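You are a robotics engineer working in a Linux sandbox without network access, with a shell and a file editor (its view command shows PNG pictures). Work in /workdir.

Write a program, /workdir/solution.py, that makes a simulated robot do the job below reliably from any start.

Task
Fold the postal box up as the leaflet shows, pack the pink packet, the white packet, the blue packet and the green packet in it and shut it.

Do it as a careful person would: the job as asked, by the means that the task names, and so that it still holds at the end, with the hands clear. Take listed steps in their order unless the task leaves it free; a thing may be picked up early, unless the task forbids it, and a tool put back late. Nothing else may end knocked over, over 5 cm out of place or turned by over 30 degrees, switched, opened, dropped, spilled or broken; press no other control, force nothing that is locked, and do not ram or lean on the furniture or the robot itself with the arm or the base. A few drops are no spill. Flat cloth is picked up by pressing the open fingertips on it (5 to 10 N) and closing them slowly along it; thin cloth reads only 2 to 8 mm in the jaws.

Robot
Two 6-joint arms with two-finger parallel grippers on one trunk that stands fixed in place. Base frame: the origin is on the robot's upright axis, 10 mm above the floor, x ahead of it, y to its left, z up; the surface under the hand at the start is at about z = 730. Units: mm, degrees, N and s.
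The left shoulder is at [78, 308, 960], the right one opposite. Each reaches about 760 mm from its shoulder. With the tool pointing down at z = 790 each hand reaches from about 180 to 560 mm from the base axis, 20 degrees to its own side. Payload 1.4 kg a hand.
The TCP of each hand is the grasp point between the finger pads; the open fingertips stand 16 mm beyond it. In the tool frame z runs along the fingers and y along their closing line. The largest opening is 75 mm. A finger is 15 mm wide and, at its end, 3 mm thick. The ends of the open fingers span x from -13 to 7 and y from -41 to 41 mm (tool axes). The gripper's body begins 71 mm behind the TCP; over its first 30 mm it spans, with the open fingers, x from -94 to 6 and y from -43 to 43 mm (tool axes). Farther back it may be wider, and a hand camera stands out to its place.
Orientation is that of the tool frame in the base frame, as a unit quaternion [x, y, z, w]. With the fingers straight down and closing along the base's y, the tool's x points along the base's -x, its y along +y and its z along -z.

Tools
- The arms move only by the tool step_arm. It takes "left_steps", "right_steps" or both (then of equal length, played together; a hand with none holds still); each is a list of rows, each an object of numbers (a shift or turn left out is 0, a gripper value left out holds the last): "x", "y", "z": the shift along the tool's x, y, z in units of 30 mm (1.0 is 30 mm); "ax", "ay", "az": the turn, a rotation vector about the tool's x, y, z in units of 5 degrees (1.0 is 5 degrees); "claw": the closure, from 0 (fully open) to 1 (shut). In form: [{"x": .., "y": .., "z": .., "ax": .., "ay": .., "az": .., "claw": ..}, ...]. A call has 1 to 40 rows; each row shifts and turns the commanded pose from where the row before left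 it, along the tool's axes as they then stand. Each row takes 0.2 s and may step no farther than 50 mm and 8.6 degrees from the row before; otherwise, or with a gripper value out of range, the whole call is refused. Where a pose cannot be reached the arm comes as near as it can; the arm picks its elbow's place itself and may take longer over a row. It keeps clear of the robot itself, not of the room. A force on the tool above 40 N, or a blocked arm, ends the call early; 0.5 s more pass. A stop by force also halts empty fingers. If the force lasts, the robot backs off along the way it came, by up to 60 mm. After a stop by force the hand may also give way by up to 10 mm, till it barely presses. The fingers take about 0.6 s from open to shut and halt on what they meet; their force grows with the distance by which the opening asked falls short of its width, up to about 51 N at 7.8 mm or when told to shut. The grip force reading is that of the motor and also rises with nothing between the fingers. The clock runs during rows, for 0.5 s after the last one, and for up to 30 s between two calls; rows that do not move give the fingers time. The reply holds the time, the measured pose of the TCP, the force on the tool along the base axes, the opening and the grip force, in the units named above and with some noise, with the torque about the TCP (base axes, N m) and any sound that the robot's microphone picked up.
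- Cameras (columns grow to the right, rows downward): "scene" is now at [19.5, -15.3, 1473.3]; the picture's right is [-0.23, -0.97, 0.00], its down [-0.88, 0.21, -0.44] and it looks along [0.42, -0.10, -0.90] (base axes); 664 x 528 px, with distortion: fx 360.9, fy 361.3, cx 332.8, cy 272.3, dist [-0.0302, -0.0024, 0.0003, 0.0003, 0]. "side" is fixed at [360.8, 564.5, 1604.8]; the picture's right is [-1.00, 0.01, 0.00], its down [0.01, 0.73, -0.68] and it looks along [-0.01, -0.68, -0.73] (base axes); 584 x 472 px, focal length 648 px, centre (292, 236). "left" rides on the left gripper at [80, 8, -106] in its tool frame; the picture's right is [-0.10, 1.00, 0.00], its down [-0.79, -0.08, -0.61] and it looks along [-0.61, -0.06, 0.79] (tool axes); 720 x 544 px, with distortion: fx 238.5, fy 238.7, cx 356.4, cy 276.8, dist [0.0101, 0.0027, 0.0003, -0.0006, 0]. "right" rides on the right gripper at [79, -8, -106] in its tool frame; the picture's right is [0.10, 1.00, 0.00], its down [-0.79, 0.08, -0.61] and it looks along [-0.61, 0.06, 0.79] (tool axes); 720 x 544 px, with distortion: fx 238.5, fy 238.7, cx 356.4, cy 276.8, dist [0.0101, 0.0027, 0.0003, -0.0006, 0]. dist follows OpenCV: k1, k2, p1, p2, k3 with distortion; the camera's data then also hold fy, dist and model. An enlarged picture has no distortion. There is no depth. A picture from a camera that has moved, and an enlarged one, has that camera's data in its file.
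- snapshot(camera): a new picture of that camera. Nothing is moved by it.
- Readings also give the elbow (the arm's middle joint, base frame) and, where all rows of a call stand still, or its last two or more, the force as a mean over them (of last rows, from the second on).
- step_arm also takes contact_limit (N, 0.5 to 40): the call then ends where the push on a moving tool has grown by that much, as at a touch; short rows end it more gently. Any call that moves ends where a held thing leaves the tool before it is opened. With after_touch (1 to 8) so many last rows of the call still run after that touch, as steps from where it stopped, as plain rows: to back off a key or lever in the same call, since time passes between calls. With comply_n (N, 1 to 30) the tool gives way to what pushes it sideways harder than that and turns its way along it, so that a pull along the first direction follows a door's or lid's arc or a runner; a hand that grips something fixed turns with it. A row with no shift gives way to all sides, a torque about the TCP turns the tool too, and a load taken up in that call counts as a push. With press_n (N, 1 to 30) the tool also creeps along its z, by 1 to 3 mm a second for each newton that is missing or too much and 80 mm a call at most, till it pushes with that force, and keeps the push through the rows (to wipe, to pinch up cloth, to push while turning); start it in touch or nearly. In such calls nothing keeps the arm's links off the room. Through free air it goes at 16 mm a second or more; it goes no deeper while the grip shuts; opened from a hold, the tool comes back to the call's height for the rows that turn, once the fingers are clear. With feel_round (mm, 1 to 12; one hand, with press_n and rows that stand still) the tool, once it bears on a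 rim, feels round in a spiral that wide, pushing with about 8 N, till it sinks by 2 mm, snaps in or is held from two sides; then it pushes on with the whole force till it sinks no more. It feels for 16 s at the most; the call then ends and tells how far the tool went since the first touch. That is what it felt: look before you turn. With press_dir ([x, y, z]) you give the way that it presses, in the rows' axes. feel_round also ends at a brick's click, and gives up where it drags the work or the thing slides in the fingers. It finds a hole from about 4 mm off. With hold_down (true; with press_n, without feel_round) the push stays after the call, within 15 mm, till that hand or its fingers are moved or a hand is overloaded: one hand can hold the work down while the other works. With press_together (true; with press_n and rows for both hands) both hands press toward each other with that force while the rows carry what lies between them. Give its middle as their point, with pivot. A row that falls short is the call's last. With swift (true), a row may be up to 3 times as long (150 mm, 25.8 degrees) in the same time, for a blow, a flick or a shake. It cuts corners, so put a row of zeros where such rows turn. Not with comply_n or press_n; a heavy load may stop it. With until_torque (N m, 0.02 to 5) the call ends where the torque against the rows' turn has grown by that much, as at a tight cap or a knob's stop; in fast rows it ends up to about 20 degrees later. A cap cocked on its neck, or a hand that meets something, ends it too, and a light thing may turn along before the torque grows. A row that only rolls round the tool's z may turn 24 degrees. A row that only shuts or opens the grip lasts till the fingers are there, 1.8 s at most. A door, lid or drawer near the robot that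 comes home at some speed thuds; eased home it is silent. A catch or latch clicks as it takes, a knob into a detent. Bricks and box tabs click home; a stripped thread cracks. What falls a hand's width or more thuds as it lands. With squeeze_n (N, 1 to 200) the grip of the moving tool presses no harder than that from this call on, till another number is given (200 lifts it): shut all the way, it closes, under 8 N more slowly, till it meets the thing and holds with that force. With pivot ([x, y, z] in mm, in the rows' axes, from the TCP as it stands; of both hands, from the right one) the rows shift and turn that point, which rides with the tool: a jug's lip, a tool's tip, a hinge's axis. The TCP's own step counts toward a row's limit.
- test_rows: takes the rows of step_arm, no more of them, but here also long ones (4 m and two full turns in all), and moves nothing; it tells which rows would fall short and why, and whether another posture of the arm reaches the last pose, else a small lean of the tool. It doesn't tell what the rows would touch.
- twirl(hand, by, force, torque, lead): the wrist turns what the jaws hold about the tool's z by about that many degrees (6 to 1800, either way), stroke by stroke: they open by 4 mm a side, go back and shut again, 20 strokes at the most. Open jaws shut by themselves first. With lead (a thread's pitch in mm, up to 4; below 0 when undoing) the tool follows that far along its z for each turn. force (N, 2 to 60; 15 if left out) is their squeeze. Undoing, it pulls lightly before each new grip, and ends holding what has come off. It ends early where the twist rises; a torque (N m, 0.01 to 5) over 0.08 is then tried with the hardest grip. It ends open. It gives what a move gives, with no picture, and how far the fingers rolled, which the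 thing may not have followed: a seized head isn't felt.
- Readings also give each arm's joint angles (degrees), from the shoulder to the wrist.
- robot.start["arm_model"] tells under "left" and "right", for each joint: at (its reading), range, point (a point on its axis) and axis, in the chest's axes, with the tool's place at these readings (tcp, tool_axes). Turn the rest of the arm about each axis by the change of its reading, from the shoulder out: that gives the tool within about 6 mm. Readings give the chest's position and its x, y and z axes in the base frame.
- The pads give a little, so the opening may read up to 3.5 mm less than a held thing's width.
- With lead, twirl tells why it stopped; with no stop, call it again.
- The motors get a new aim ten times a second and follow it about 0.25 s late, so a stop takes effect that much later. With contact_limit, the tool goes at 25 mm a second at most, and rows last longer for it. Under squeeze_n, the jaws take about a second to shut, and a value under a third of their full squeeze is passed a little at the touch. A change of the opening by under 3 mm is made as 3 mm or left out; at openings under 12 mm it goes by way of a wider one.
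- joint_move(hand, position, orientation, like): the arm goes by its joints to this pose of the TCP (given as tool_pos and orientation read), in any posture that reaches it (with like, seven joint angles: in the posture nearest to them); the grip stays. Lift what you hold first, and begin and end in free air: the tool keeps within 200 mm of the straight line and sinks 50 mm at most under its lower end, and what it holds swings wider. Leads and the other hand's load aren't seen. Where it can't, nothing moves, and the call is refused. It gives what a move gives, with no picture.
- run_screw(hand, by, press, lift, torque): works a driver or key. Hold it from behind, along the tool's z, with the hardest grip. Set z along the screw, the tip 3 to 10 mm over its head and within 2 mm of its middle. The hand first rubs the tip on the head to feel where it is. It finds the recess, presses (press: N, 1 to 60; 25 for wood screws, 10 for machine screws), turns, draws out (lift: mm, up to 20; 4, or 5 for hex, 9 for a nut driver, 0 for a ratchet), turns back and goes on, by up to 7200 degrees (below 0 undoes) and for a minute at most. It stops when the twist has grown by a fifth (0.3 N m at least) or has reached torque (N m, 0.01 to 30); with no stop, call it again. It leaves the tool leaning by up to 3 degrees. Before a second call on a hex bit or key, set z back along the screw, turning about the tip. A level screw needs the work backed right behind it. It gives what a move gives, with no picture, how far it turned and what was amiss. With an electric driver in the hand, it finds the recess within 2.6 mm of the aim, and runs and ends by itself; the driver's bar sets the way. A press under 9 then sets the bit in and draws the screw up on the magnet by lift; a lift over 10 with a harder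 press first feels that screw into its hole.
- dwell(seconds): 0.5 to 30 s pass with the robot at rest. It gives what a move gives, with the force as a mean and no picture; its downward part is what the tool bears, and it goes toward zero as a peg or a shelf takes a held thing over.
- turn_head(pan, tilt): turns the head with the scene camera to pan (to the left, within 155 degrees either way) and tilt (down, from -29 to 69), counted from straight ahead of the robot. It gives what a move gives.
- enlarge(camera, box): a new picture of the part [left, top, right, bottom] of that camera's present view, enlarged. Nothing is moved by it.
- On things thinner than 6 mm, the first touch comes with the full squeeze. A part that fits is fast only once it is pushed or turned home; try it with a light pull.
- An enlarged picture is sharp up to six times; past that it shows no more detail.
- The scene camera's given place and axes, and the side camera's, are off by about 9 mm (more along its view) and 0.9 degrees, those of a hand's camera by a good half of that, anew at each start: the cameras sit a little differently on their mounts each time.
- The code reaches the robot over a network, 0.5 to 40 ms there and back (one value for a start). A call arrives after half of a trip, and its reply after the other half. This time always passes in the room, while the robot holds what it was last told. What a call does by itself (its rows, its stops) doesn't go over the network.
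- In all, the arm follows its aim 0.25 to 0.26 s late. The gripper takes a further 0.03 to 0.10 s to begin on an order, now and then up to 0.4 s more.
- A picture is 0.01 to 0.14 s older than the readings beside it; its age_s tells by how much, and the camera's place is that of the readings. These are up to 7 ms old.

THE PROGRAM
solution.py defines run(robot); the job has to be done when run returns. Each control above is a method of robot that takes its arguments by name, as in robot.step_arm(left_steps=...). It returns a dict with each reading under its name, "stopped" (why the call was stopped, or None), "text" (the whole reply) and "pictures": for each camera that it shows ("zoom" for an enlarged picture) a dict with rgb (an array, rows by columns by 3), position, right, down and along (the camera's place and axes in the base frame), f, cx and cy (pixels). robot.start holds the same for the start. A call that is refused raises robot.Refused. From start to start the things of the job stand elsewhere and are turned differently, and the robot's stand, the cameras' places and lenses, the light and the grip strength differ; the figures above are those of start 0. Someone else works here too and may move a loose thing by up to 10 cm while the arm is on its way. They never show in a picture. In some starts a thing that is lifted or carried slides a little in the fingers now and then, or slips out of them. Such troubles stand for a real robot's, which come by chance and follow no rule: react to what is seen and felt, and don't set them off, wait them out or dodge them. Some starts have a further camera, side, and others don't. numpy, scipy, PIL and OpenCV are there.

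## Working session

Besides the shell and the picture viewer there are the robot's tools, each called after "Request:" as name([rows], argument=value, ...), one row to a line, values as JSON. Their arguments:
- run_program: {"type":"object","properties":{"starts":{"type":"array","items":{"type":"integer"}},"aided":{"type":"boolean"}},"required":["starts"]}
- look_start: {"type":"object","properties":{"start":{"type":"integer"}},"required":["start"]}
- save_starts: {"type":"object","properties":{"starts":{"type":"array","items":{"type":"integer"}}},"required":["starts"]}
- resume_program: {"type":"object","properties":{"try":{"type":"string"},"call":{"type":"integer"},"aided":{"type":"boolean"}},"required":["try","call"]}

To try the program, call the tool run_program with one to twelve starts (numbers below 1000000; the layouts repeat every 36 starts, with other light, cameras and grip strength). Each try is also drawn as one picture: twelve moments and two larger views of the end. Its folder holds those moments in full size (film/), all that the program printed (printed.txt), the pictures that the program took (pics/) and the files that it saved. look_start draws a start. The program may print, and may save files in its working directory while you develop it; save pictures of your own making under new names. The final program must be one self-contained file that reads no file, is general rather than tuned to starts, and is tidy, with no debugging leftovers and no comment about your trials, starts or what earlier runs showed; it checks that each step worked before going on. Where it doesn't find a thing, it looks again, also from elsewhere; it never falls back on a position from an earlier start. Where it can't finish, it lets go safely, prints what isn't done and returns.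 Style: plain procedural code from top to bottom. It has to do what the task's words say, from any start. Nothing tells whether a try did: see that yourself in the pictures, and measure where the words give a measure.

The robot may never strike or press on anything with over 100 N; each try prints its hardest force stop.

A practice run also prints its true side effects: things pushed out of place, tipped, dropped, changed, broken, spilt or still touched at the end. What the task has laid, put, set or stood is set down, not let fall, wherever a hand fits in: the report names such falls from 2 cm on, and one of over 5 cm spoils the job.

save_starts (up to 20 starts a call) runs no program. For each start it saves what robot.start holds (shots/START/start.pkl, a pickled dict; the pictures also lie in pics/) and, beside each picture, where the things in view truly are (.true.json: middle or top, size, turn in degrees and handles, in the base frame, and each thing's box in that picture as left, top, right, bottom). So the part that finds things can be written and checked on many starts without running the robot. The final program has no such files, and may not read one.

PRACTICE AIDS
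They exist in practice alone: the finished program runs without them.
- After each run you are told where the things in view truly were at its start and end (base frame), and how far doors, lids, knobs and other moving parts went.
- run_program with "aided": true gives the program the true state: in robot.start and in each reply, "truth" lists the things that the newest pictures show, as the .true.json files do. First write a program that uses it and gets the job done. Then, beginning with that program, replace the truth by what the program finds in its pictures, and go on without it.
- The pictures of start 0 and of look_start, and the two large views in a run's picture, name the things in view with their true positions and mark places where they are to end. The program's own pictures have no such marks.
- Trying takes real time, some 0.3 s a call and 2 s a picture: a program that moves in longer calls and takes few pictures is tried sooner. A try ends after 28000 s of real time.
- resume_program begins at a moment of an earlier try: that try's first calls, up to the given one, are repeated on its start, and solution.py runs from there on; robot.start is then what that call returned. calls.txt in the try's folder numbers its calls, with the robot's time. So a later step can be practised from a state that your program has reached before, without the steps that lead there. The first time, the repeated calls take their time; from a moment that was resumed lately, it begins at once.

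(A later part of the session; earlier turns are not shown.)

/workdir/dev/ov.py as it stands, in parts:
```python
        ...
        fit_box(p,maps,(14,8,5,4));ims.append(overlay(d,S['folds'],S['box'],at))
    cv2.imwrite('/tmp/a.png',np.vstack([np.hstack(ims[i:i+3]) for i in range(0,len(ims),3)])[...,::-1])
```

Request:
run_program(starts=[360,361,362,363,364,365,366,367,368,369,370,371])

```text
start 360: the program ran to its end; ended at 2616 s after 1308 calls; force stops 1, the hardest at 40 N; side effects: none; picture: runs/115_start360/film.png
truly, at the start (base frame, mm): postal box middle [308.0, -200.0, 746.0], turned 100.0 degrees; packet middle [415.0, 135.0, 758.0], turned -58.0 degrees; postal box inside top [307.0, -200.0, 748.0], turned 100.0 degrees; packet middle [353.0, 39.0, 754.0], turned -20.0 degrees; packet middle [475.0, 62.0, 755.0], turned -103.0 degrees; packet middle [562.0, -112.0, 759.0], turned 51.0 degrees; postal box right side middle [286.0, -71.0, 746.0], turned to 0.0 degrees (shut 90.0, open 0.0); postal box back wall middle [194.0, -220.0, 746.0], turned to -0.0 degrees (shut 90.0, open 0.0); postal box front wall middle [423.0, -181.0, 746.0], turned to -0.0 degrees (shut 90.0, open 0.0); postal box right back ear middle [173.0, -91.0, 746.0], turned to 0.0 degrees (shut 90.0, open 0.0); postal box right front ear middle [402.0, -52.0, 746.0], turned to -0.0 degrees (shut 90.0, open 0.0); postal box wall top middle [450.0, -176.0, 746.0], turned to -0.0 degrees (shut 90.0, open 0.0); postal box left side middle [330.0, -329.0, 746.0], turned to 0.0 degrees (shut 90.0, open 0.0); postal box inner wall middle [476.0, -172.0, 746.0], turned to -0.0 degrees (shut 90.0, open 0.0); postal box left back ear middle [217.0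, -348.0, 746.0], turned to 0.0 degrees (shut 90.0, open 0.0); postal box left front ear middle [446.0, -309.0, 746.0], turned to -0.0 degrees (shut 90.0, open 0.0)
truly, at the end (base frame, mm): postal box middle [507.0, 43.0, 746.0], turned 156.0 degrees; packet middle [444.0, 12.0, 761.0], turned -17.0 degrees; postal box inside top [506.0, 42.0, 748.0], turned 156.0 degrees; packet middle [475.0, 81.0, 757.0], turned -24.0 degrees; packet middle [553.0, 39.0, 758.0], turned -25.0 degrees; packet middle [526.0, -28.0, 762.0], turned -25.0 degrees; postal box leaflet middle [444.0, -523.0, 877.0], turned -142.0 degrees
truly, parts that move: postal box right side turns from 90 (shut) to 0 (open) degrees: 0 at the start, 0 to 138.2 on the way, 89.4 at the end; postal box back wall turns from 90 (shut) to 0 (open) degrees: -0 at the start, -0.7 to 90.5 on the way, 87.4 at the end; postal box front wall turns from 90 (shut) to 0 (open) degrees: -0 at the start, -0.1 to 92 on the way, 89.5 at the end; postal box right back ear turns from 90 (shut) to 0 (open) degrees: 0 at the start, -7.7 to 157.3 on the way, 89.4 at the end; postal box right front ear turns from 90 (shut) to 0 (open) degrees: -0 at the start, -7.7 to 147.1 on the way, 89.6 at the end; postal box wall top turns from 90 (shut) to 0 (open) degrees: -0 at the start, -0 to 97.2 on the way, 80 at the end; postal box left side turns from 90 (shut) to 0 (open) degrees: 0 at the start, 0 to 138.7 on the way, 89.3 at the end; postal box inner wall turns from 90 (shut) to 0 (open) degrees: -0 at the start, -0 to 108.6 on the way, 99 at the end
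The box is folded, packed and shut.

start 361: the program ran to its end; ended at 2278 s after 1115 calls; force stops 0; side effects: none; picture: runs/115_start361/film.png
truly, at the start (base frame, mm): postal box middle [476.0, -260.0, 734.0], turned 141.0 degrees; packet middle [399.0, 42.0, 745.0], turned 30.0 degrees; postal box inside top [474.0, -262.0, 735.0], turned 141.0 degrees; packet middle [424.0, 184.0, 742.0], turned 123.0 degrees; packet middle [516.0, 144.0, 743.0], turned 81.0 degrees; packet middle [565.0, 23.0, 746.0], turned 109.0 degrees; postal box right side middle [374.0, -178.0, 734.0], turned to 0.0 degrees (shut 90.0, open 0.0); postal box right back ear middle [302.0, -268.0, 734.0], turned to 0.0 degrees (shut 90.0, open 0.0); postal box right front ear middle [448.0, -87.0, 734.0], turned to -0.0 degrees (shut 90.0, open 0.0); link lead middle [470.0, 279.0, 736.0]; postal box right lid wing middle [237.0, -363.0, 734.0], turned to 0.0 degrees (shut 90.0, open 0.0); link plug middle [571.0, 242.0, 739.0], turned -96.0 degrees; postal box back wall middle [403.0, -350.0, 734.0], turned to -0.0 degrees (shut 90.0, open 0.0); link plug middle [576.0, 294.0, 739.0], turned -96.0 degrees; postal box lid middle [333.0, -436.0, 734.0], turned to -0.0 degrees (shut 90.0, open 0.0); postal box front wall middle [548.0, -171.0, 734.0], turned to -0.0 degrees (shut 90.0, open 0.0)
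truly, at the end (base frame, mm): postal box middle [403.0, -42.0, 734.0], turned 180.0 degrees; packet middle [354.0, -19.0, 748.0], turned 0.0 degrees; postal box inside top [403.0, -44.0, 735.0], turned 180.0 degrees; packet middle [361.0, -88.0, 745.0], turned 179.0 degrees; packet middle [450.0, -18.0, 746.0], turned 0.0 degrees; packet middle [451.0, -86.0, 749.0], turned 179.0 degrees; link lead middle [482.0, 393.0, 736.0]; link lead middle [470.0, 279.0, 736.0]
truly, parts that move: postal box right side turns from 90 (shut) to 0 (open) degrees: 0 at the start, 0 to 137.8 on the way, 89.5 at the end; postal box right back ear turns from 90 (shut) to 0 (open) degrees: 0 at the start, -6.9 to 156.9 on the way, 89.4 at the end; postal box right front ear turns from 90 (shut) to 0 (open) degrees: -0 at the start, -6.9 to 145.7 on the way, 89.6 at the end; postal box right lid wing turns from 90 (shut) to 0 (open) degrees: 0 at the start, 0 to 172 on the way, 89.3 at the end; postal box back wall turns from 90 (shut) to 0 (open) degrees: -0 at the start, -0.5 to 90.5 on the way, 87.5 at the end; postal box lid turns from 90 (shut) to 0 (open) degrees: -0 at the start, -1.5 to 94.2 on the way, 94.2 at the end; postal box front wall turns from 90 (shut) to 0 (open) degrees: -0 at the start, -0.1 to 94.8 on the way, 89.5 at the end; postal box wall top turns from 90 (shut) to 0 (open) degrees: -0 at the start, -0 to 103.6 on the way, 80.7 at the end
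The box is folded, packed and shut.

start 362: the program ran to its end; ended at 2339 s after 1121 calls; force stops 0; side effects: none; picture: runs/115_start362/film.png
truly, at the start (base frame, mm): postal box middle [347.0, -154.0, 745.0], turned 125.0 degrees; packet middle [621.0, -57.0, 757.0], turned 31.0 degrees; postal box inside top [346.0, -155.0, 747.0], turned 125.0 degrees; packet middle [583.0, 131.0, 754.0], turned 118.0 degrees; packet middle [474.0, 100.0, 755.0], turned 55.0 degrees; packet middle [536.0, 34.0, 758.0], turned -24.0 degrees; postal box right front ear middle [368.0, 21.0, 745.0], turned to -0.0 degrees (shut 90.0, open 0.0); postal box back wall middle [253.0, -221.0, 745.0], turned to -0.0 degrees (shut 90.0, open 0.0); postal box right side middle [272.0, -47.0, 745.0], turned to 0.0 degrees (shut 90.0, open 0.0); postal box right back ear middle [178.0, -114.0, 745.0], turned to 0.0 degrees (shut 90.0, open 0.0); postal box front wall middle [442.0, -87.0, 745.0], turned to -0.0 degrees (shut 90.0, open 0.0); postal box left side middle [423.0, -261.0, 745.0], turned to 0.0 degrees (shut 90.0, open 0.0); postal box left back ear middle [329.0, -327.0, 745.0], turned to 0.0 degrees (shut 90.0, open 0.0); postal box wall top middle [464.0, -71.0, 745.0], turned to -0.0 degrees (shut 90.0, open 0.0); postal box lid middle [163.0, -284.0, 745.0], turned to 0.0 degrees (shut 90.0, open 0.0); postal box inner wall middle [486.0, -56.0, 745.0], turned to 0.0 degrees (shut 90.0, open 0.0)
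truly, at the end (base frame, mm): postal box middle [434.0, -49.0, 745.0], turned 165.0 degrees; packet middle [395.0, -18.0, 760.0], turned -15.0 degrees; postal box inside top [434.0, -51.0, 747.0], turned 165.0 degrees; packet middle [484.0, -35.0, 757.0], turned 165.0 degrees; packet middle [458.0, -105.0, 758.0], turned -14.0 degrees; packet middle [385.0, -81.0, 761.0], turned -15.0 degrees
truly, parts that move: postal box right front ear turns from 90 (shut) to 0 (open) degrees: -0 at the start, -11.5 to 146.8 on the way, 89.6 at the end; postal box back wall turns from 90 (shut) to 0 (open) degrees: -0 at the start, -1 to 90.5 on the way, 87.4 at the end; postal box right side turns from 90 (shut) to 0 (open) degrees: 0 at the start, 0 to 140 on the way, 89.4 at the end; postal box right back ear turns from 90 (shut) to 0 (open) degrees: 0 at the start, -11.5 to 156 on the way, 89.4 at the end; postal box front wall turns from 90 (shut) to 0 (open) degrees: -0 at the start, -0.1 to 93.5 on the way, 89.5 at the end; postal box left side turns from 90 (shut) to 0 (open) degrees: 0 at the start, 0 to 138.7 on the way, 89.4 at the end; postal box left back ear turns from 90 (shut) to 0 (open) degrees: 0 at the start, -8.6 to 154.7 on the way, 89.4 at the end; postal box wall top turns from 90 (shut) to 0 (open) degrees: -0 at the start, -0 to 97.9 on the way, 79.9 at the end
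The box is folded, packed and shut.

start 363: the program ran to its end; ended at 2479 s after 1155 calls; force stops 3, the hardest at 40 N; side effects: none; picture: runs/115_start363/film.png
truly, at the start (base frame, mm): postal box middle [407.0, -233.0, 737.0], turned 129.0 degrees; packet middle [664.0, -62.0, 748.0], turned 45.0 degrees; postal box inside top [406.0, -235.0, 738.0], turned 129.0 degrees; packet middle [428.0, 60.0, 745.0], turned -97.0 degrees; packet middle [631.0, 66.0, 746.0], turned 52.0 degrees; packet middle [574.0, -23.0, 749.0], turned -71.0 degrees; postal box back wall middle [316.0, -306.0, 737.0], turned to -0.0 degrees (shut 90.0, open 0.0); postal box right front ear middle [417.0, -58.0, 737.0], turned to -0.0 degrees (shut 90.0, open 0.0); postal box right side middle [325.0, -131.0, 737.0], turned to 0.0 degrees (shut 90.0, open 0.0); postal box right back ear middle [235.0, -203.0, 737.0], turned to 0.0 degrees (shut 90.0, open 0.0); postal box lid middle [230.0, -374.0, 737.0], turned to 0.0 degrees (shut 90.0, open 0.0); postal box front wall middle [497.0, -161.0, 737.0], turned to -0.0 degrees (shut 90.0, open 0.0); postal box right lid wing middle [152.0, -282.0, 737.0], turned to 0.0 degrees (shut 90.0, open 0.0); postal box left side middle [488.0, -336.0, 737.0], turned to 0.0 degrees (shut 90.0, open 0.0); postal box left back ear middle [398.0, -407.0, 737.0], turned to 0.0 degrees (shut 90.0, open 0.0); postal box wall top middle [519.0, -144.0, 737.0], turned to -0.0 degrees (shut 90.0, open 0.0)
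truly, at the end (base frame, mm): postal box middle [450.0, 11.0, 737.0], turned 156.0 degrees; packet middle [418.0, 50.0, 751.0], turned -25.0 degrees; postal box inside top [449.0, 10.0, 738.0], turned 156.0 degrees; packet middle [497.0, 16.0, 748.0], turned -25.0 degrees; packet middle [388.0, -16.0, 749.0], turned -22.0 degrees; packet middle [473.0, -49.0, 752.0], turned -24.0 degrees; postal box leaflet middle [517.0, -511.0, 868.0], turned -137.0 degrees
truly, parts that move: postal box back wall turns from 90 (shut) to 0 (open) degrees: -0 at the start, -0.8 to 90.5 on the way, 87.5 at the end; postal box right front ear turns from 90 (shut) to 0 (open) degrees: -0 at the start, -11.9 to 147 on the way, 89.6 at the end; postal box right side turns from 90 (shut) to 0 (open) degrees: 0 at the start, 0 to 140.2 on the way, 90.5 at the end; postal box right back ear turns from 90 (shut) to 0 (open) degrees: 0 at the start, -11.9 to 156.7 on the way, 89.5 at the end; postal box lid turns from 90 (shut) to 0 (open) degrees: 0 at the start, -1.6 to 94.5 on the way, 94.5 at the end; postal box front wall turns from 90 (shut) to 0 (open) degrees: -0 at the start, -0.1 to 95.7 on the way, 89.5 at the end; postal box right lid wing turns from 90 (shut) to 0 (open) degrees: 0 at the start, 0 to 172 on the way, 92.1 at the end; postal box left side turns from 90 (shut) to 0 (open) degrees: 0 at the start, 0 to 140.4 on the way, 89.5 at the end
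The box is folded, packed and shut.

start 364: the program ran to its end; ended at 2438 s after 1158 calls; force stops 0; side effects: none; picture: runs/115_start364/film.png
truly, at the start (base frame, mm): postal box middle [329.0, -224.0, 738.0], turned 128.0 degrees; packet middle [633.0, 78.0, 750.0], turned -13.0 degrees; postal box inside top [327.0, -225.0, 740.0], turned 128.0 degrees; packet middle [530.0, -27.0, 746.0], turned -97.0 degrees; packet middle [600.0, -155.0, 747.0], turned 167.0 degrees; packet middle [720.0, -71.0, 751.0], turned 6.0 degrees; postal box right front ear middle [342.0, -49.0, 738.0], turned to -0.0 degrees (shut 90.0, open 0.0); postal box right side middle [249.0, -121.0, 738.0], turned to 0.0 degrees (shut 90.0, open 0.0); postal box back wall middle [237.0, -295.0, 738.0], turned to -0.0 degrees (shut 90.0, open 0.0); postal box left side middle [409.0, -327.0, 738.0], turned to 0.0 degrees (shut 90.0, open 0.0); postal box front wall middle [420.0, -153.0, 738.0], turned to -0.0 degrees (shut 90.0, open 0.0); postal box left back ear middle [317.0, -398.0, 738.0], turned to 0.0 degrees (shut 90.0, open 0.0); postal box wall top middle [442.0, -137.0, 738.0], turned to -0.0 degrees (shut 90.0, open 0.0); postal box right back ear middle [158.0, -191.0, 738.0], turned to 0.0 degrees (shut 90.0, open 0.0); postal box left front ear middle [501.0, -255.0, 738.0], turned to -0.0 degrees (shut 90.0, open 0.0); postal box inner wall middle [463.0, -120.0, 738.0], turned to 0.0 degrees (shut 90.0, open 0.0)
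truly, at the end (base frame, mm): postal box middle [518.0, -57.0, 738.0], turned 154.0 degrees; packet middle [491.0, -14.0, 753.0], turned -27.0 degrees; postal box inside top [517.0, -59.0, 740.0], turned 154.0 degrees; packet middle [566.0, -51.0, 749.0], turned 154.0 degrees; packet middle [458.0, -80.0, 750.0], turned 148.0 degrees; packet middle [542.0, -120.0, 754.0], turned -26.0 degrees; postal box leaflet middle [604.0, -489.0, 869.0], turned -148.0 degrees
truly, parts that move: postal box right front ear turns from 90 (shut) to 0 (open) degrees: -0 at the start, -6.2 to 150.2 on the way, 89.6 at the end; postal box right side turns from 90 (shut) to 0 (open) degrees: 0 at the start, 0 to 137.5 on the way, 89.7 at the end; postal box back wall turns from 90 (shut) to 0 (open) degrees: -0 at the start, -0.1 to 90.5 on the way, 86.9 at the end; postal box left side turns from 90 (shut) to 0 (open) degrees: 0 at the start, 0 to 137 on the way, 88.8 at the end; postal box front wall turns from 90 (shut) to 0 (open) degrees: -0 at the start, -0.9 to 93.6 on the way, 89.5 at the end; postal box left back ear turns from 90 (shut) to 0 (open) degrees: 0 at the start, -5.1 to 162 on the way, 89.3 at the end; postal box wall top turns from 90 (shut) to 0 (open) degrees: -0 at the start, -0.1 to 98.4 on the way, 80.3 at the end; postal box right back ear turns from 90 (shut) to 0 (open) degrees: 0 at the start, -6.2 to 157 on the way, 89.4 at the end
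The box is folded, packed and shut.

start 365: the program ran to its end; ended at 2563 s after 1174 calls; force stops 0; side effects: none; picture: runs/115_start365/film.png
truly, at the start (base frame, mm): postal box middle [381.0, -161.0, 741.0], turned 140.0 degrees; packet middle [570.0, 20.0, 753.0], turned -130.0 degrees; postal box inside top [380.0, -163.0, 743.0], turned 140.0 degrees; packet middle [583.0, 258.0, 749.0], turned -56.0 degrees; packet middle [585.0, 146.0, 750.0], turned -4.0 degrees; packet middle [702.0, -26.0, 754.0], turned -122.0 degrees; postal box right side middle [281.0, -77.0, 741.0], turned to 0.0 degrees (shut 90.0, open 0.0); postal box right back ear middle [207.0, -165.0, 741.0], turned to 0.0 degrees (shut 90.0, open 0.0); postal box back wall middle [307.0, -250.0, 741.0], turned to -0.0 degrees (shut 90.0, open 0.0); postal box right front ear middle [357.0, 13.0, 741.0], turned to -0.0 degrees (shut 90.0, open 0.0); postal box front wall middle [456.0, -73.0, 741.0], turned to -0.0 degrees (shut 90.0, open 0.0); postal box wall top middle [473.0, -52.0, 741.0], turned to -0.0 degrees (shut 90.0, open 0.0); postal box left side middle [481.0, -246.0, 741.0], turned to 0.0 degrees (shut 90.0, open 0.0); postal box inner wall middle [491.0, -31.0, 741.0], turned to 0.0 degrees (shut 90.0, open 0.0); postal box right lid wing middle [141.0, -259.0, 741.0], turned to 0.0 degrees (shut 90.0, open 0.0); postal box lid middle [235.0, -334.0, 741.0], turned to 0.0 degrees (shut 90.0, open 0.0)
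truly, at the end (base frame, mm): postal box middle [470.0, 80.0, 741.0], turned 154.0 degrees; packet middle [415.0, 58.0, 756.0], turned 154.0 degrees; postal box inside top [470.0, 78.0, 743.0], turned 154.0 degrees; packet middle [522.0, 85.0, 752.0], turned -25.0 degrees; packet middle [437.0, 122.0, 753.0], turned -25.0 degrees; packet middle [492.0, 13.0, 757.0], turned -26.0 degrees; postal box leaflet middle [538.0, -430.0, 873.0], turned -131.0 degrees
truly, parts that move: postal box right side turns from 90 (shut) to 0 (open) degrees: 0 at the start, 0 to 137.5 on the way, 89.1 at the end; postal box right back ear turns from 90 (shut) to 0 (open) degrees: 0 at the start, -6.1 to 156.6 on the way, 89.5 at the end; postal box back wall turns from 90 (shut) to 0 (open) degrees: -0 at the start, -1.1 to 90.5 on the way, 87.3 at the end; postal box right front ear turns from 90 (shut) to 0 (open) degrees: -0 at the start, -6.1 to 146.6 on the way, 89.6 at the end; postal box front wall turns from 90 (shut) to 0 (open) degrees: -0 at the start, -0.2 to 92.4 on the way, 89.5 at the end; postal box wall top turns from 90 (shut) to 0 (open) degrees: -0 at the start, -1 to 96.8 on the way, 79.7 at the end; postal box left side turns from 90 (shut) to 0 (open) degrees: 0 at the start, 0 to 136.8 on the way, 89.1 at the end; postal box inner wall turns from 90 (shut) to 0 (open) degrees: 0 at the start, 0 to 110 on the way, 99.3 at the end
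The box is folded, packed and shut.

start 366: the program ran to its end; ended at 2303 s after 1078 calls; force stops 0; side effects: none; picture: runs/115_start366/film.png
truly, at the start (base frame, mm): postal box middle [334.0, -33.0, 745.0], turned 138.0 degrees; packet middle [469.0, 264.0, 757.0], turned -15.0 degrees; postal box inside top [332.0, -34.0, 747.0], turned 138.0 degrees; packet middle [389.0, 200.0, 753.0], turned -23.0 degrees; packet middle [624.0, 167.0, 754.0], turned -82.0 degrees; packet middle [547.0, 107.0, 758.0], turned -123.0 degrees; postal box back wall middle [256.0, -118.0, 745.0], turned to -0.0 degrees (shut 90.0, open 0.0); postal box right front ear middle [316.0, 142.0, 745.0], turned to -0.0 degrees (shut 90.0, open 0.0); postal box right back ear middle [160.0, -30.0, 745.0], turned to 0.0 degrees (shut 90.0, open 0.0); postal box right side middle [237.0, 55.0, 745.0], turned to 0.0 degrees (shut 90.0, open 0.0); postal box lid middle [181.0, -200.0, 745.0], turned to 0.0 degrees (shut 90.0, open 0.0); postal box left back ear middle [352.0, -206.0, 745.0], turned to 0.0 degrees (shut 90.0, open 0.0); postal box right lid wing middle [90.0, -121.0, 745.0], turned to 0.0 degrees (shut 90.0, open 0.0); postal box inner wall middle [448.0, 93.0, 745.0], turned to 0.0 degrees (shut 90.0, open 0.0); postal box left side middle [430.0, -121.0, 745.0], turned to 0.0 degrees (shut 90.0, open 0.0); postal box wall top middle [430.0, 73.0, 745.0], turned to -0.0 degrees (shut 90.0, open 0.0)
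truly, at the end (base frame, mm): postal box middle [420.0, 126.0, 745.0], turned 167.0 degrees; packet middle [381.0, 159.0, 760.0], turned -13.0 degrees; postal box inside top [420.0, 124.0, 747.0], turned 167.0 degrees; packet middle [465.0, 141.0, 756.0], turned -13.0 degrees; packet middle [449.0, 70.0, 757.0], turned -179.0 degrees; packet middle [370.0, 91.0, 761.0], turned 167.0 degrees; plywood divider middle [45.0, -681.0, 802.0], turned -129.0 degrees; postal box right front ear middle [365.0, 230.0, 769.0], turned to 89.6 degrees (shut 90.0, open 0.0); plywood divider middle [21.0, -710.0, 802.0], turned -129.0 degrees; postal box wall top middle [440.0, 212.0, 794.0], turned to 79.9 degrees (shut 90.0, open 0.0); plywood divider middle [-3.0, -740.0, 802.0], turned -129.0 degrees; postal box front wall middle [441.0, 215.0, 769.0], turned to 89.5 degrees (shut 90.0, open 0.0); postal box lid flap middle [439.0, 204.0, 775.0], turned to 87.5 degrees (shut 90.0, open 0.0); postal box inner wall middle [440.0, 209.0, 771.0], turned to 99.1 degrees (shut 90.0, open 0.0); postal box right side middle [317.0, 150.0, 769.0], turned to 89.9 degrees (shut 90.0, open 0.0); postal box right lid wing middle [320.0, 145.0, 775.0], turned to 90.4 degrees (shut 90.0, open 0.0)
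truly, parts that move: postal box back wall turns from 90 (shut) to 0 (open) degrees: -0 at the start, -1.9 to 90.5 on the way, 87.3 at the end; postal box right front ear turns from 90 (shut) to 0 (open) degrees: -0 at the start, -17.5 to 145.4 on the way, 89.6 at the end; postal box right back ear turns from 90 (shut) to 0 (open) degrees: 0 at the start, -17.4 to 156.9 on the way, 89.4 at the end; postal box right side turns from 90 (shut) to 0 (open) degrees: 0 at the start, 0 to 142.4 on the way, 89.9 at the end; postal box lid turns from 90 (shut) to 0 (open) degrees: 0 at the start, -1.6 to 92 on the way, 92 at the end; postal box left back ear turns from 90 (shut) to 0 (open) degrees: 0 at the start, -6.1 to 157.8 on the way, 89.6 at the end; postal box right lid wing turns from 90 (shut) to 0 (open) degrees: 0 at the start, 0 to 172 on the way, 90.4 at the end; postal box inner wall turns from 90 (shut) to 0 (open) degrees: 0 at the start, 0 to 103.5 on the way, 99.1 at the end
The box is folded, packed and shut.

start 367: the program ran to its end; ended at 3053 s after 1499 calls; force stops 0; side effects: none; picture: runs/115_start367/film.png
truly, at the start (base frame, mm): postal box middle [323.0, -207.0, 732.0], turned 140.0 degrees; packet middle [535.0, 127.0, 743.0], turned -148.0 degrees; postal box inside top [322.0, -209.0, 733.0], turned 140.0 degrees; packet middle [624.0, -134.0, 740.0], turned -82.0 degrees; packet middle [468.0, 40.0, 741.0], turned 106.0 degrees; packet middle [547.0, -32.0, 744.0], turned 170.0 degrees; postal box right front ear middle [300.0, -33.0, 732.0], turned to -0.0 degrees (shut 90.0, open 0.0); postal box left side middle [423.0, -292.0, 732.0], turned to 0.0 degrees (shut 90.0, open 0.0); postal box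 back wall middle [249.0, -296.0, 732.0], turned to -0.0 degrees (shut 90.0, open 0.0); postal box right side middle [224.0, -123.0, 732.0], turned to 0.0 degrees (shut 90.0, open 0.0); postal box left back ear middle [348.0, -380.0, 732.0], turned to 0.0 degrees (shut 90.0, open 0.0); postal box front wall middle [398.0, -119.0, 732.0], turned to -0.0 degrees (shut 90.0, open 0.0); postal box inner wall middle [433.0, -78.0, 732.0], turned to 0.0 degrees (shut 90.0, open 0.0); postal box wall top middle [416.0, -98.0, 732.0], turned to -0.0 degrees (shut 90.0, open 0.0); postal box left front ear middle [499.0, -202.0, 732.0], turned to -0.0 degrees (shut 90.0, open 0.0); postal box right back ear middle [149.0, -211.0, 732.0], turned to 0.0 degrees (shut 90.0, open 0.0)
truly, at the end (base frame, mm): postal box middle [524.0, -10.0, 732.0], turned 157.0 degrees; packet middle [494.0, 27.0, 746.0], turned 158.0 degrees; postal box inside top [524.0, -12.0, 733.0], turned 157.0 degrees; packet middle [460.0, -43.0, 743.0], turned -24.0 degrees; packet middle [573.0, -11.0, 744.0], turned -23.0 degrees; packet middle [549.0, -78.0, 747.0], turned 158.0 degrees; postal box leaflet middle [556.0, -479.0, 863.0], turned -134.0 degrees
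truly, parts that move: postal box right front ear turns from 90 (shut) to 0 (open) degrees: -0 at the start, -4.6 to 147.1 on the way, 89.6 at the end; postal box left side turns from 90 (shut) to 0 (open) degrees: 0 at the start, 0 to 137.1 on the way, 89 at the end; postal box back wall turns from 90 (shut) to 0 (open) degrees: -0 at the start, -3.5 to 90.5 on the way, 50.3 at the end; postal box right side turns from 90 (shut) to 0 (open) degrees: 0 at the start, 0 to 136.7 on the way, 89.8 at the end; postal box left back ear turns from 90 (shut) to 0 (open) degrees: 0 at the start, -5.4 to 157 on the way, 86.2 at the end; postal box front wall turns from 90 (shut) to 0 (open) degrees: -0 at the start, -0.1 to 93.4 on the way, 89.5 at the end; postal box inner wall turns from 90 (shut) to 0 (open) degrees: 0 at the start, -0.2 to 103.7 on the way, 99.4 at the end; postal box wall top turns from 90 (shut) to 0 (open) degrees: -0 at the start, -0.5 to 101.1 on the way, 79.6 at the end
Stopped because the lid does not stay shut. Not done: shut the lid.

start 368: the program ran to its end; ended at 2688 s after 1217 calls; force stops 0; side effects: none; picture: runs/115_start368/film.png
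truly, at the start (base frame, mm): postal box middle [350.0, -239.0, 735.0], turned 123.0 degrees; packet middle [563.0, 90.0, 747.0], turned -38.0 degrees; postal box inside top [349.0, -240.0, 737.0], turned 123.0 degrees; packet middle [549.0, -143.0, 743.0], turned -55.0 degrees; packet middle [385.0, 14.0, 744.0], turned -159.0 degrees; packet middle [615.0, -47.0, 748.0], turned -60.0 degrees; postal box right side middle [278.0, -129.0, 735.0], turned to 0.0 degrees (shut 90.0, open 0.0); postal box right back ear middle [182.0, -193.0, 735.0], turned to 0.0 degrees (shut 90.0, open 0.0); postal box back wall middle [253.0, -302.0, 735.0], turned to -0.0 degrees (shut 90.0, open 0.0); postal box right front ear middle [377.0, -65.0, 735.0], turned to -0.0 degrees (shut 90.0, open 0.0); postal box front wall middle [447.0, -175.0, 735.0], turned to -0.0 degrees (shut 90.0, open 0.0); postal box wall top middle [470.0, -160.0, 735.0], turned to -0.0 degrees (shut 90.0, open 0.0); postal box inner wall middle [492.0, -146.0, 735.0], turned to 0.0 degrees (shut 90.0, open 0.0); postal box right lid wing middle [92.0, -263.0, 735.0], turned to 0.0 degrees (shut 90.0, open 0.0); postal box left side middle [422.0, -348.0, 735.0], turned to 0.0 degrees (shut 90.0, open 0.0); postal box lid middle [161.0, -363.0, 735.0], turned to 0.0 degrees (shut 90.0, open 0.0)
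truly, at the end (base frame, mm): postal box middle [458.0, 10.0, 735.0], turned 167.0 degrees; packet middle [406.0, -24.0, 750.0], turned -13.0 degrees; postal box inside top [458.0, 9.0, 737.0], turned 167.0 degrees; packet middle [484.0, -41.0, 746.0], turned -14.0 degrees; packet middle [419.0, 42.0, 747.0], turned 168.0 degrees; packet middle [510.0, 20.0, 751.0], turned -13.0 degrees; postal box leaflet middle [534.0, -478.0, 866.0], turned -146.0 degrees
truly, parts that move: postal box right side turns from 90 (shut) to 0 (open) degrees: 0 at the start, 0 to 138.1 on the way, 90.3 at the end; postal box right back ear turns from 90 (shut) to 0 (open) degrees: 0 at the start, -7.4 to 156.8 on the way, 89.4 at the end; postal box back wall turns from 90 (shut) to 0 (open) degrees: -0 at the start, -2.3 to 90.6 on the way, 87.4 at the end; postal box right front ear turns from 90 (shut) to 0 (open) degrees: -0 at the start, -7.4 to 148.4 on the way, 89.6 at the end; postal box front wall turns from 90 (shut) to 0 (open) degrees: -0 at the start, -0.1 to 90.8 on the way, 89.5 at the end; postal box wall top turns from 90 (shut) to 0 (open) degrees: -0 at the start, -0.6 to 94 on the way, 78.4 at the end; postal box inner wall turns from 90 (shut) to 0 (open) degrees: 0 at the start, 0 to 108 on the way, 100.5 at the end; postal box right lid wing turns from 90 (shut) to 0 (open) degrees: 0 at the start, 0 to 172 on the way, 89.2 at the end
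The box is folded, packed and shut.

start 369: the program ran to its end; ended at 2240 s after 1129 calls; force stops 0; side effects: none; picture: runs/115_start369/film.png
truly, at the start (base frame, mm): postal box middle [406.0, -64.0, 733.0], turned 131.0 degrees; packet middle [562.0, 372.0, 745.0], turned 66.0 degrees; postal box inside top [405.0, -65.0, 735.0], turned 131.0 degrees; packet middle [530.0, 161.0, 741.0], turned -115.0 degrees; packet middle [645.0, 309.0, 742.0], turned -176.0 degrees; packet middle [632.0, 150.0, 746.0], turned -120.0 degrees; postal box right back ear middle [234.0, -42.0, 733.0], turned to 0.0 degrees (shut 90.0, open 0.0); postal box right side middle [320.0, 34.0, 733.0], turned to 0.0 degrees (shut 90.0, open 0.0); postal box back wall middle [319.0, -141.0, 733.0], turned to -0.0 degrees (shut 90.0, open 0.0); postal box right lid wing middle [154.0, -124.0, 733.0], turned to 0.0 degrees (shut 90.0, open 0.0); postal box lid middle [236.0, -213.0, 733.0], turned to 0.0 degrees (shut 90.0, open 0.0); postal box right front ear middle [409.0, 111.0, 733.0], turned to -0.0 degrees (shut 90.0, open 0.0); postal box front wall middle [493.0, 12.0, 733.0], turned to -0.0 degrees (shut 90.0, open 0.0); postal box left back ear middle [405.0, -238.0, 733.0], turned to 0.0 degrees (shut 90.0, open 0.0); postal box wall top middle [514.0, 30.0, 733.0], turned to -0.0 degrees (shut 90.0, open 0.0); postal box left side middle [492.0, -163.0, 733.0], turned to 0.0 degrees (shut 90.0, open 0.0)
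truly, at the end (base frame, mm): postal box middle [441.0, 24.0, 733.0], turned 168.0 degrees; packet middle [491.0, 37.0, 748.0], turned -14.0 degrees; postal box inside top [440.0, 23.0, 735.0], turned 168.0 degrees; packet middle [404.0, 56.0, 744.0], turned -12.0 degrees; packet middle [388.0, -13.0, 745.0], turned 169.0 degrees; packet middle [475.0, -30.0, 749.0], turned 168.0 degrees; plywood divider middle [145.0, -718.0, 790.0], turned -123.0 degrees; plywood divider middle [124.0, -750.0, 790.0], turned -123.0 degrees; plywood divider middle [103.0, -782.0, 790.0], turned -123.0 degrees
truly, parts that move: postal box right back ear turns from 90 (shut) to 0 (open) degrees: 0 at the start, -4.5 to 157.4 on the way, 89.4 at the end; postal box right side turns from 90 (shut) to 0 (open) degrees: 0 at the start, 0 to 136.7 on the way, 89.6 at the end; postal box back wall turns from 90 (shut) to 0 (open) degrees: -0 at the start, -0.8 to 90.5 on the way, 87.4 at the end; postal box right lid wing turns from 90 (shut) to 0 (open) degrees: 0 at the start, 0 to 172 on the way, 90.6 at the end; postal box lid turns from 90 (shut) to 0 (open) degrees: 0 at the start, -1.5 to 93.4 on the way, 93.4 at the end; postal box right front ear turns from 90 (shut) to 0 (open) degrees: -0 at the start, -4.5 to 147.2 on the way, 89.6 at the end; postal box front wall turns from 90 (shut) to 0 (open) degrees: -0 at the start, -0.1 to 91.4 on the way, 89.5 at the end; postal box left back ear turns from 90 (shut) to 0 (open) degrees: 0 at the start, -4.6 to 157.4 on the way, 89.7 at the end
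The box is folded, packed and shut.

start 370: the program ran to its end; ended at 2359 s after 1137 calls; force stops 0; side effects: none; picture: runs/115_start370/film.png
truly, at the start (base frame, mm): postal box middle [354.0, -9.0, 736.0], turned 145.0 degrees; packet middle [422.0, 232.0, 747.0], turned -37.0 degrees; postal box inside top [353.0, -10.0, 737.0], turned 145.0 degrees; packet middle [603.0, 156.0, 744.0], turned -66.0 degrees; packet middle [684.0, 311.0, 745.0], turned 16.0 degrees; packet middle [526.0, 267.0, 748.0], turned 94.0 degrees; postal box back wall middle [287.0, -104.0, 736.0], turned to -0.0 degrees (shut 90.0, open 0.0); postal box right front ear middle [315.0, 162.0, 736.0], turned to -0.0 degrees (shut 90.0, open 0.0); postal box left back ear middle [394.0, -178.0, 736.0], turned to 0.0 degrees (shut 90.0, open 0.0); postal box left side middle [461.0, -84.0, 736.0], turned to 0.0 degrees (shut 90.0, open 0.0); postal box right back ear middle [181.0, -28.0, 736.0], turned to 0.0 degrees (shut 90.0, open 0.0); postal box lid middle [223.0, -194.0, 736.0], turned to 0.0 degrees (shut 90.0, open 0.0); postal box right side middle [247.0, 66.0, 736.0], turned to 0.0 degrees (shut 90.0, open 0.0); postal box front wall middle [421.0, 85.0, 736.0], turned to -0.0 degrees (shut 90.0, open 0.0); postal box inner wall middle [452.0, 130.0, 736.0], turned to 0.0 degrees (shut 90.0, open 0.0); postal box wall top middle [437.0, 108.0, 736.0], turned to -0.0 degrees (shut 90.0, open 0.0)
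truly, at the end (base frame, mm): postal box middle [441.0, 9.0, 736.0], turned 163.0 degrees; packet middle [489.0, 20.0, 750.0], turned -17.0 degrees; postal box inside top [441.0, 7.0, 737.0], turned 163.0 degrees; packet middle [403.0, 46.0, 747.0], turned -16.0 degrees; packet middle [384.0, -22.0, 748.0], turned -16.0 degrees; packet middle [471.0, -47.0, 751.0], turned 163.0 degrees; plywood divider middle [159.0, -670.0, 793.0], turned -120.0 degrees; plywood divider middle [139.0, -703.0, 793.0], turned -120.0 degrees; plywood divider middle [120.0, -736.0, 793.0], turned -120.0 degrees; plywood divider middle [101.0, -769.0, 793.0], turned -120.0 degrees; divider holder middle [120.0, -736.0, 746.0], turned -120.0 degrees; plywood divider middle [82.0, -801.0, 793.0], turned -120.0 degrees
truly, parts that move: postal box back wall turns from 90 (shut) to 0 (open) degrees: -0 at the start, -1.9 to 90.5 on the way, 87.5 at the end; postal box right front ear turns from 90 (shut) to 0 (open) degrees: -0 at the start, -7.5 to 146.4 on the way, 89.6 at the end; postal box left back ear turns from 90 (shut) to 0 (open) degrees: 0 at the start, -7.7 to 154.5 on the way, 89.7 at the end; postal box left side turns from 90 (shut) to 0 (open) degrees: 0 at the start, 0 to 138.2 on the way, 89.5 at the end; postal box right back ear turns from 90 (shut) to 0 (open) degrees: 0 at the start, -7.5 to 156.6 on the way, 89.4 at the end; postal box lid turns from 90 (shut) to 0 (open) degrees: 0 at the start, -1.6 to 94.5 on the way, 94.5 at the end; postal box right side turns from 90 (shut) to 0 (open) degrees: 0 at the start, 0 to 138.1 on the way, 90.4 at the end; postal box front wall turns from 90 (shut) to 0 (open) degrees: -0 at the start, -0.3 to 91.1 on the way,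 89.5 at the end
The box is folded, packed and shut.

start 371: the program ran to its end; ended at 2212 s after 1086 calls; force stops 0; side effects: none; picture: runs/115_start371/film.png
truly, at the start (base frame, mm): postal box middle [329.0, -155.0, 733.0], turned 115.0 degrees; packet middle [539.0, 179.0, 744.0], turned 133.0 degrees; postal box inside top [327.0, -155.0, 734.0], turned 115.0 degrees; packet middle [406.0, 126.0, 741.0], turned -132.0 degrees; packet middle [569.0, 66.0, 742.0], turned -167.0 degrees; packet middle [672.0, -32.0, 745.0], turned 108.0 degrees; postal box left side middle [384.0, -273.0, 733.0], turned to 0.0 degrees (shut 90.0, open 0.0); postal box left front ear middle [491.0, -223.0, 733.0], turned to -0.0 degrees (shut 90.0, open 0.0); postal box front wall middle [433.0, -105.0, 733.0], turned to -0.0 degrees (shut 90.0, open 0.0); postal box left back ear middle [280.0, -322.0, 733.0], turned to 0.0 degrees (shut 90.0, open 0.0); postal box wall top middle [458.0, -94.0, 733.0], turned to -0.0 degrees (shut 90.0, open 0.0); postal box leaflet middle [562.0, -405.0, 864.0], turned -139.0 degrees; postal box back wall middle [224.0, -204.0, 733.0], turned to -0.0 degrees (shut 90.0, open 0.0); postal box inner wall middle [482.0, -82.0, 733.0], turned to 0.0 degrees (shut 90.0, open 0.0); postal box right side middle [273.0, -36.0, 733.0], turned to 0.0 degrees (shut 90.0, open 0.0); postal box right front ear middle [379.0, 14.0, 733.0], turned to -0.0 degrees (shut 90.0, open 0.0)
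truly, at the end (base frame, mm): postal box middle [476.0, 79.0, 733.0], turned 162.0 degrees; packet middle [447.0, 112.0, 747.0], turned 168.0 degrees; postal box inside top [475.0, 77.0, 734.0], turned 162.0 degrees; packet middle [525.0, 89.0, 744.0], turned 163.0 degrees; packet middle [504.0, 23.0, 745.0], turned 163.0 degrees; packet middle [426.0, 50.0, 748.0], turned 164.0 degrees; postal box leaflet middle [562.0, -405.0, 864.0], turned -139.0 degrees
truly, parts that move: postal box left side turns from 90 (shut) to 0 (open) degrees: 0 at the start, 0 to 137.6 on the way, 89.4 at the end; postal box left front ear turns from 90 (shut) to 0 (open) degrees: -0 at the start, -6.5 to 147.2 on the way, 89.6 at the end; postal box front wall turns from 90 (shut) to 0 (open) degrees: -0 at the start, -0.1 to 93.6 on the way, 89.5 at the end; postal box left back ear turns from 90 (shut) to 0 (open) degrees: 0 at the start, -6.5 to 157.8 on the way, 89.6 at the end; postal box wall top turns from 90 (shut) to 0 (open) degrees: -0 at the start, -0 to 104.1 on the way, 82 at the end; postal box back wall turns from 90 (shut) to 0 (open) degrees: -0 at the start, -1.2 to 90.5 on the way, 87.4 at the end; postal box inner wall turns from 90 (shut) to 0 (open) degrees: 0 at the start, -0.4 to 103.8 on the way, 97 at the end; postal box right side turns from 90 (shut) to 0 (open) degrees: 0 at the start, 0 to 138.1 on the way, 90 at the end
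The box is folded, packed and shut.
```

```bash
cd /workdir; ls runs/115_start360/film; cat > dev/ends.py <<'E'
# end views of a run: ends.py run
import cv2,glob,numpy as np,sys,json,re
ims=[]
for d in sorted(glob.glob(f'/workdir/runs/{int(sys.argv[1]):03d}_*')):
    f=sorted(glob.glob(d+'/pics/*_zoom.png'),key=lambda p:int(p.split('/')[-1].split('_')[0]))[-1]
    im=cv2.resize(cv2.imread(f),(440,350));cv2.putText(im,d.split('start')[-1],(5,25),0,.8,(0,0,255),2);ims.append(im)
while len(ims)%4: ims.append(0*ims[0])
cv2.imwrite('/tmp/a.png',np.vstack([np.hstack(ims[i:i+4]) for i in range(0,len(ims),4)]))
E
python3 dev/ends.py 115; df -h /workdir | tail -1
```

```text
00_0s.png
01_103s.png
02_209s.png
03_482s.png
04_768s.png
05_1113s.png
06_1479s.png
07_1981s.png
08_2021s.png
09_2109s.png
10_2211s.png
11_2616s.png
/dev/vda        252G   19G   63G  24% /
```

View /tmp/a.png

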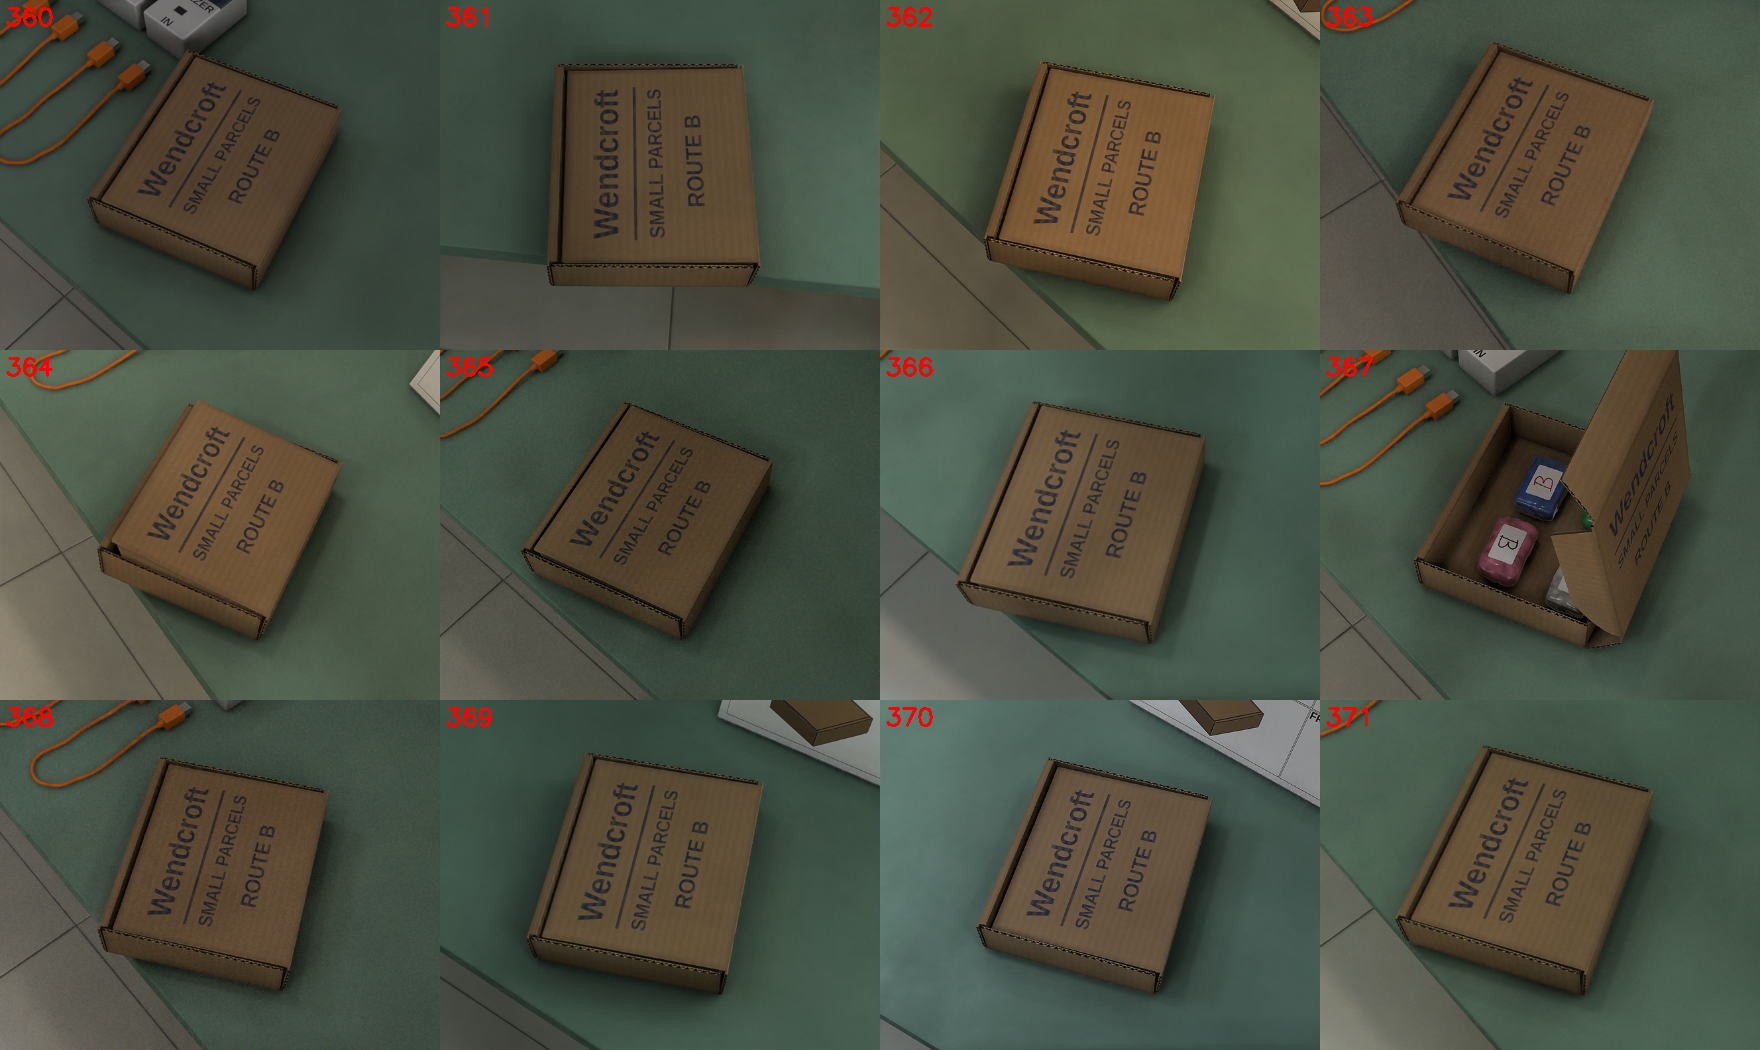

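```bash
cd /workdir; ls runs/115_start367/pics | grep png | sort -n | tail -22 | tr '\n' ' '; tail -3 runs/115_start367/calls.txt; grep -n "enlarge\|snapshot" runs/115_start367/calls.txt | tail -14 | cut -c1-80;  grep -n "enlarge\|snapshot" runs/115_start364/calls.txt | tail -6 | cut -c1-80; cat > dev/lastz.py <<'E'
# last zooms: lastz.py run start n [skip]
import cv2,glob,numpy as np,sys
d=f'/workdir/runs/{int(sys.argv[1]):03d}_start{sys.argv[2]}';n=int(sys.argv[3]);k=int(sys.argv[4]) if sys.argv[4:] else 0
F=sorted(glob.glob(d+'/pics/*_zoom.png'),key=lambda p:int(p.split('/')[-1].split('_')[0]));F=F[len(F)-n-k:len(F)-k];ims=[]
for f in F:
    im=cv2.imread(f);im=cv2.resize(im,(560,445));cv2.putText(im,f.split('/')[-1][:4],(5,25),0,.8,(0,0,255),2);ims.append(im)
while len(ims)%3: ims.append(0*ims[0])
cv2.imwrite('/tmp/a.png',np.vstack([np.hstack(ims[i:i+3]) for i in range(0,len(ims),3)]))
E
python3 dev/lastz.py 115 367 9
```

```text
1250_left.png 1260_zoom.png 1261_scene.png 1262_zoom.png 1263_scene.png 1266_right.png 1276_zoom.png 1277_scene.png 1278_zoom.png 1279_scene.png 1282_right.png 1294_zoom.png 1295_scene.png 1296_zoom.png 1297_scene.png 1300_left.png 1308_zoom.png 1309_scene.png 1369_zoom.png 1432_zoom.png 1501_zoom.png 1561_zoom.png 1497 3037.4 s enlarge
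1498 3052.3 s step_arm
1499 3053.4 s step_arm
1216:1216 2507.2 s enlarge
1217:1217 2509.1 s snapshot
1220:1220 2512.9 s snapshot
1232:1232 2568.0 s enlarge
1233:1233 2570.0 s snapshot
1234:1234 2570.2 s enlarge
1235:1235 2572.3 s snapshot
1238:1238 2579.5 s snapshot
1246:1246 2600.9 s enlarge
1247:1247 2603.1 s snapshot
1307:1307 2693.1 s enlarge
1369:1369 2805.6 s enlarge
1437:1437 2934.4 s enlarge
1497:1497 3037.4 s enlarge
1076:1076 2258.6 s snapshot
1087:1087 2304.3 s enlarge
1088:1088 2306.9 s snapshot
1089:1089 2321.2 s snapshot
1098:1098 2346.4 s enlarge
1158:1158 2438.5 s enlarge
```

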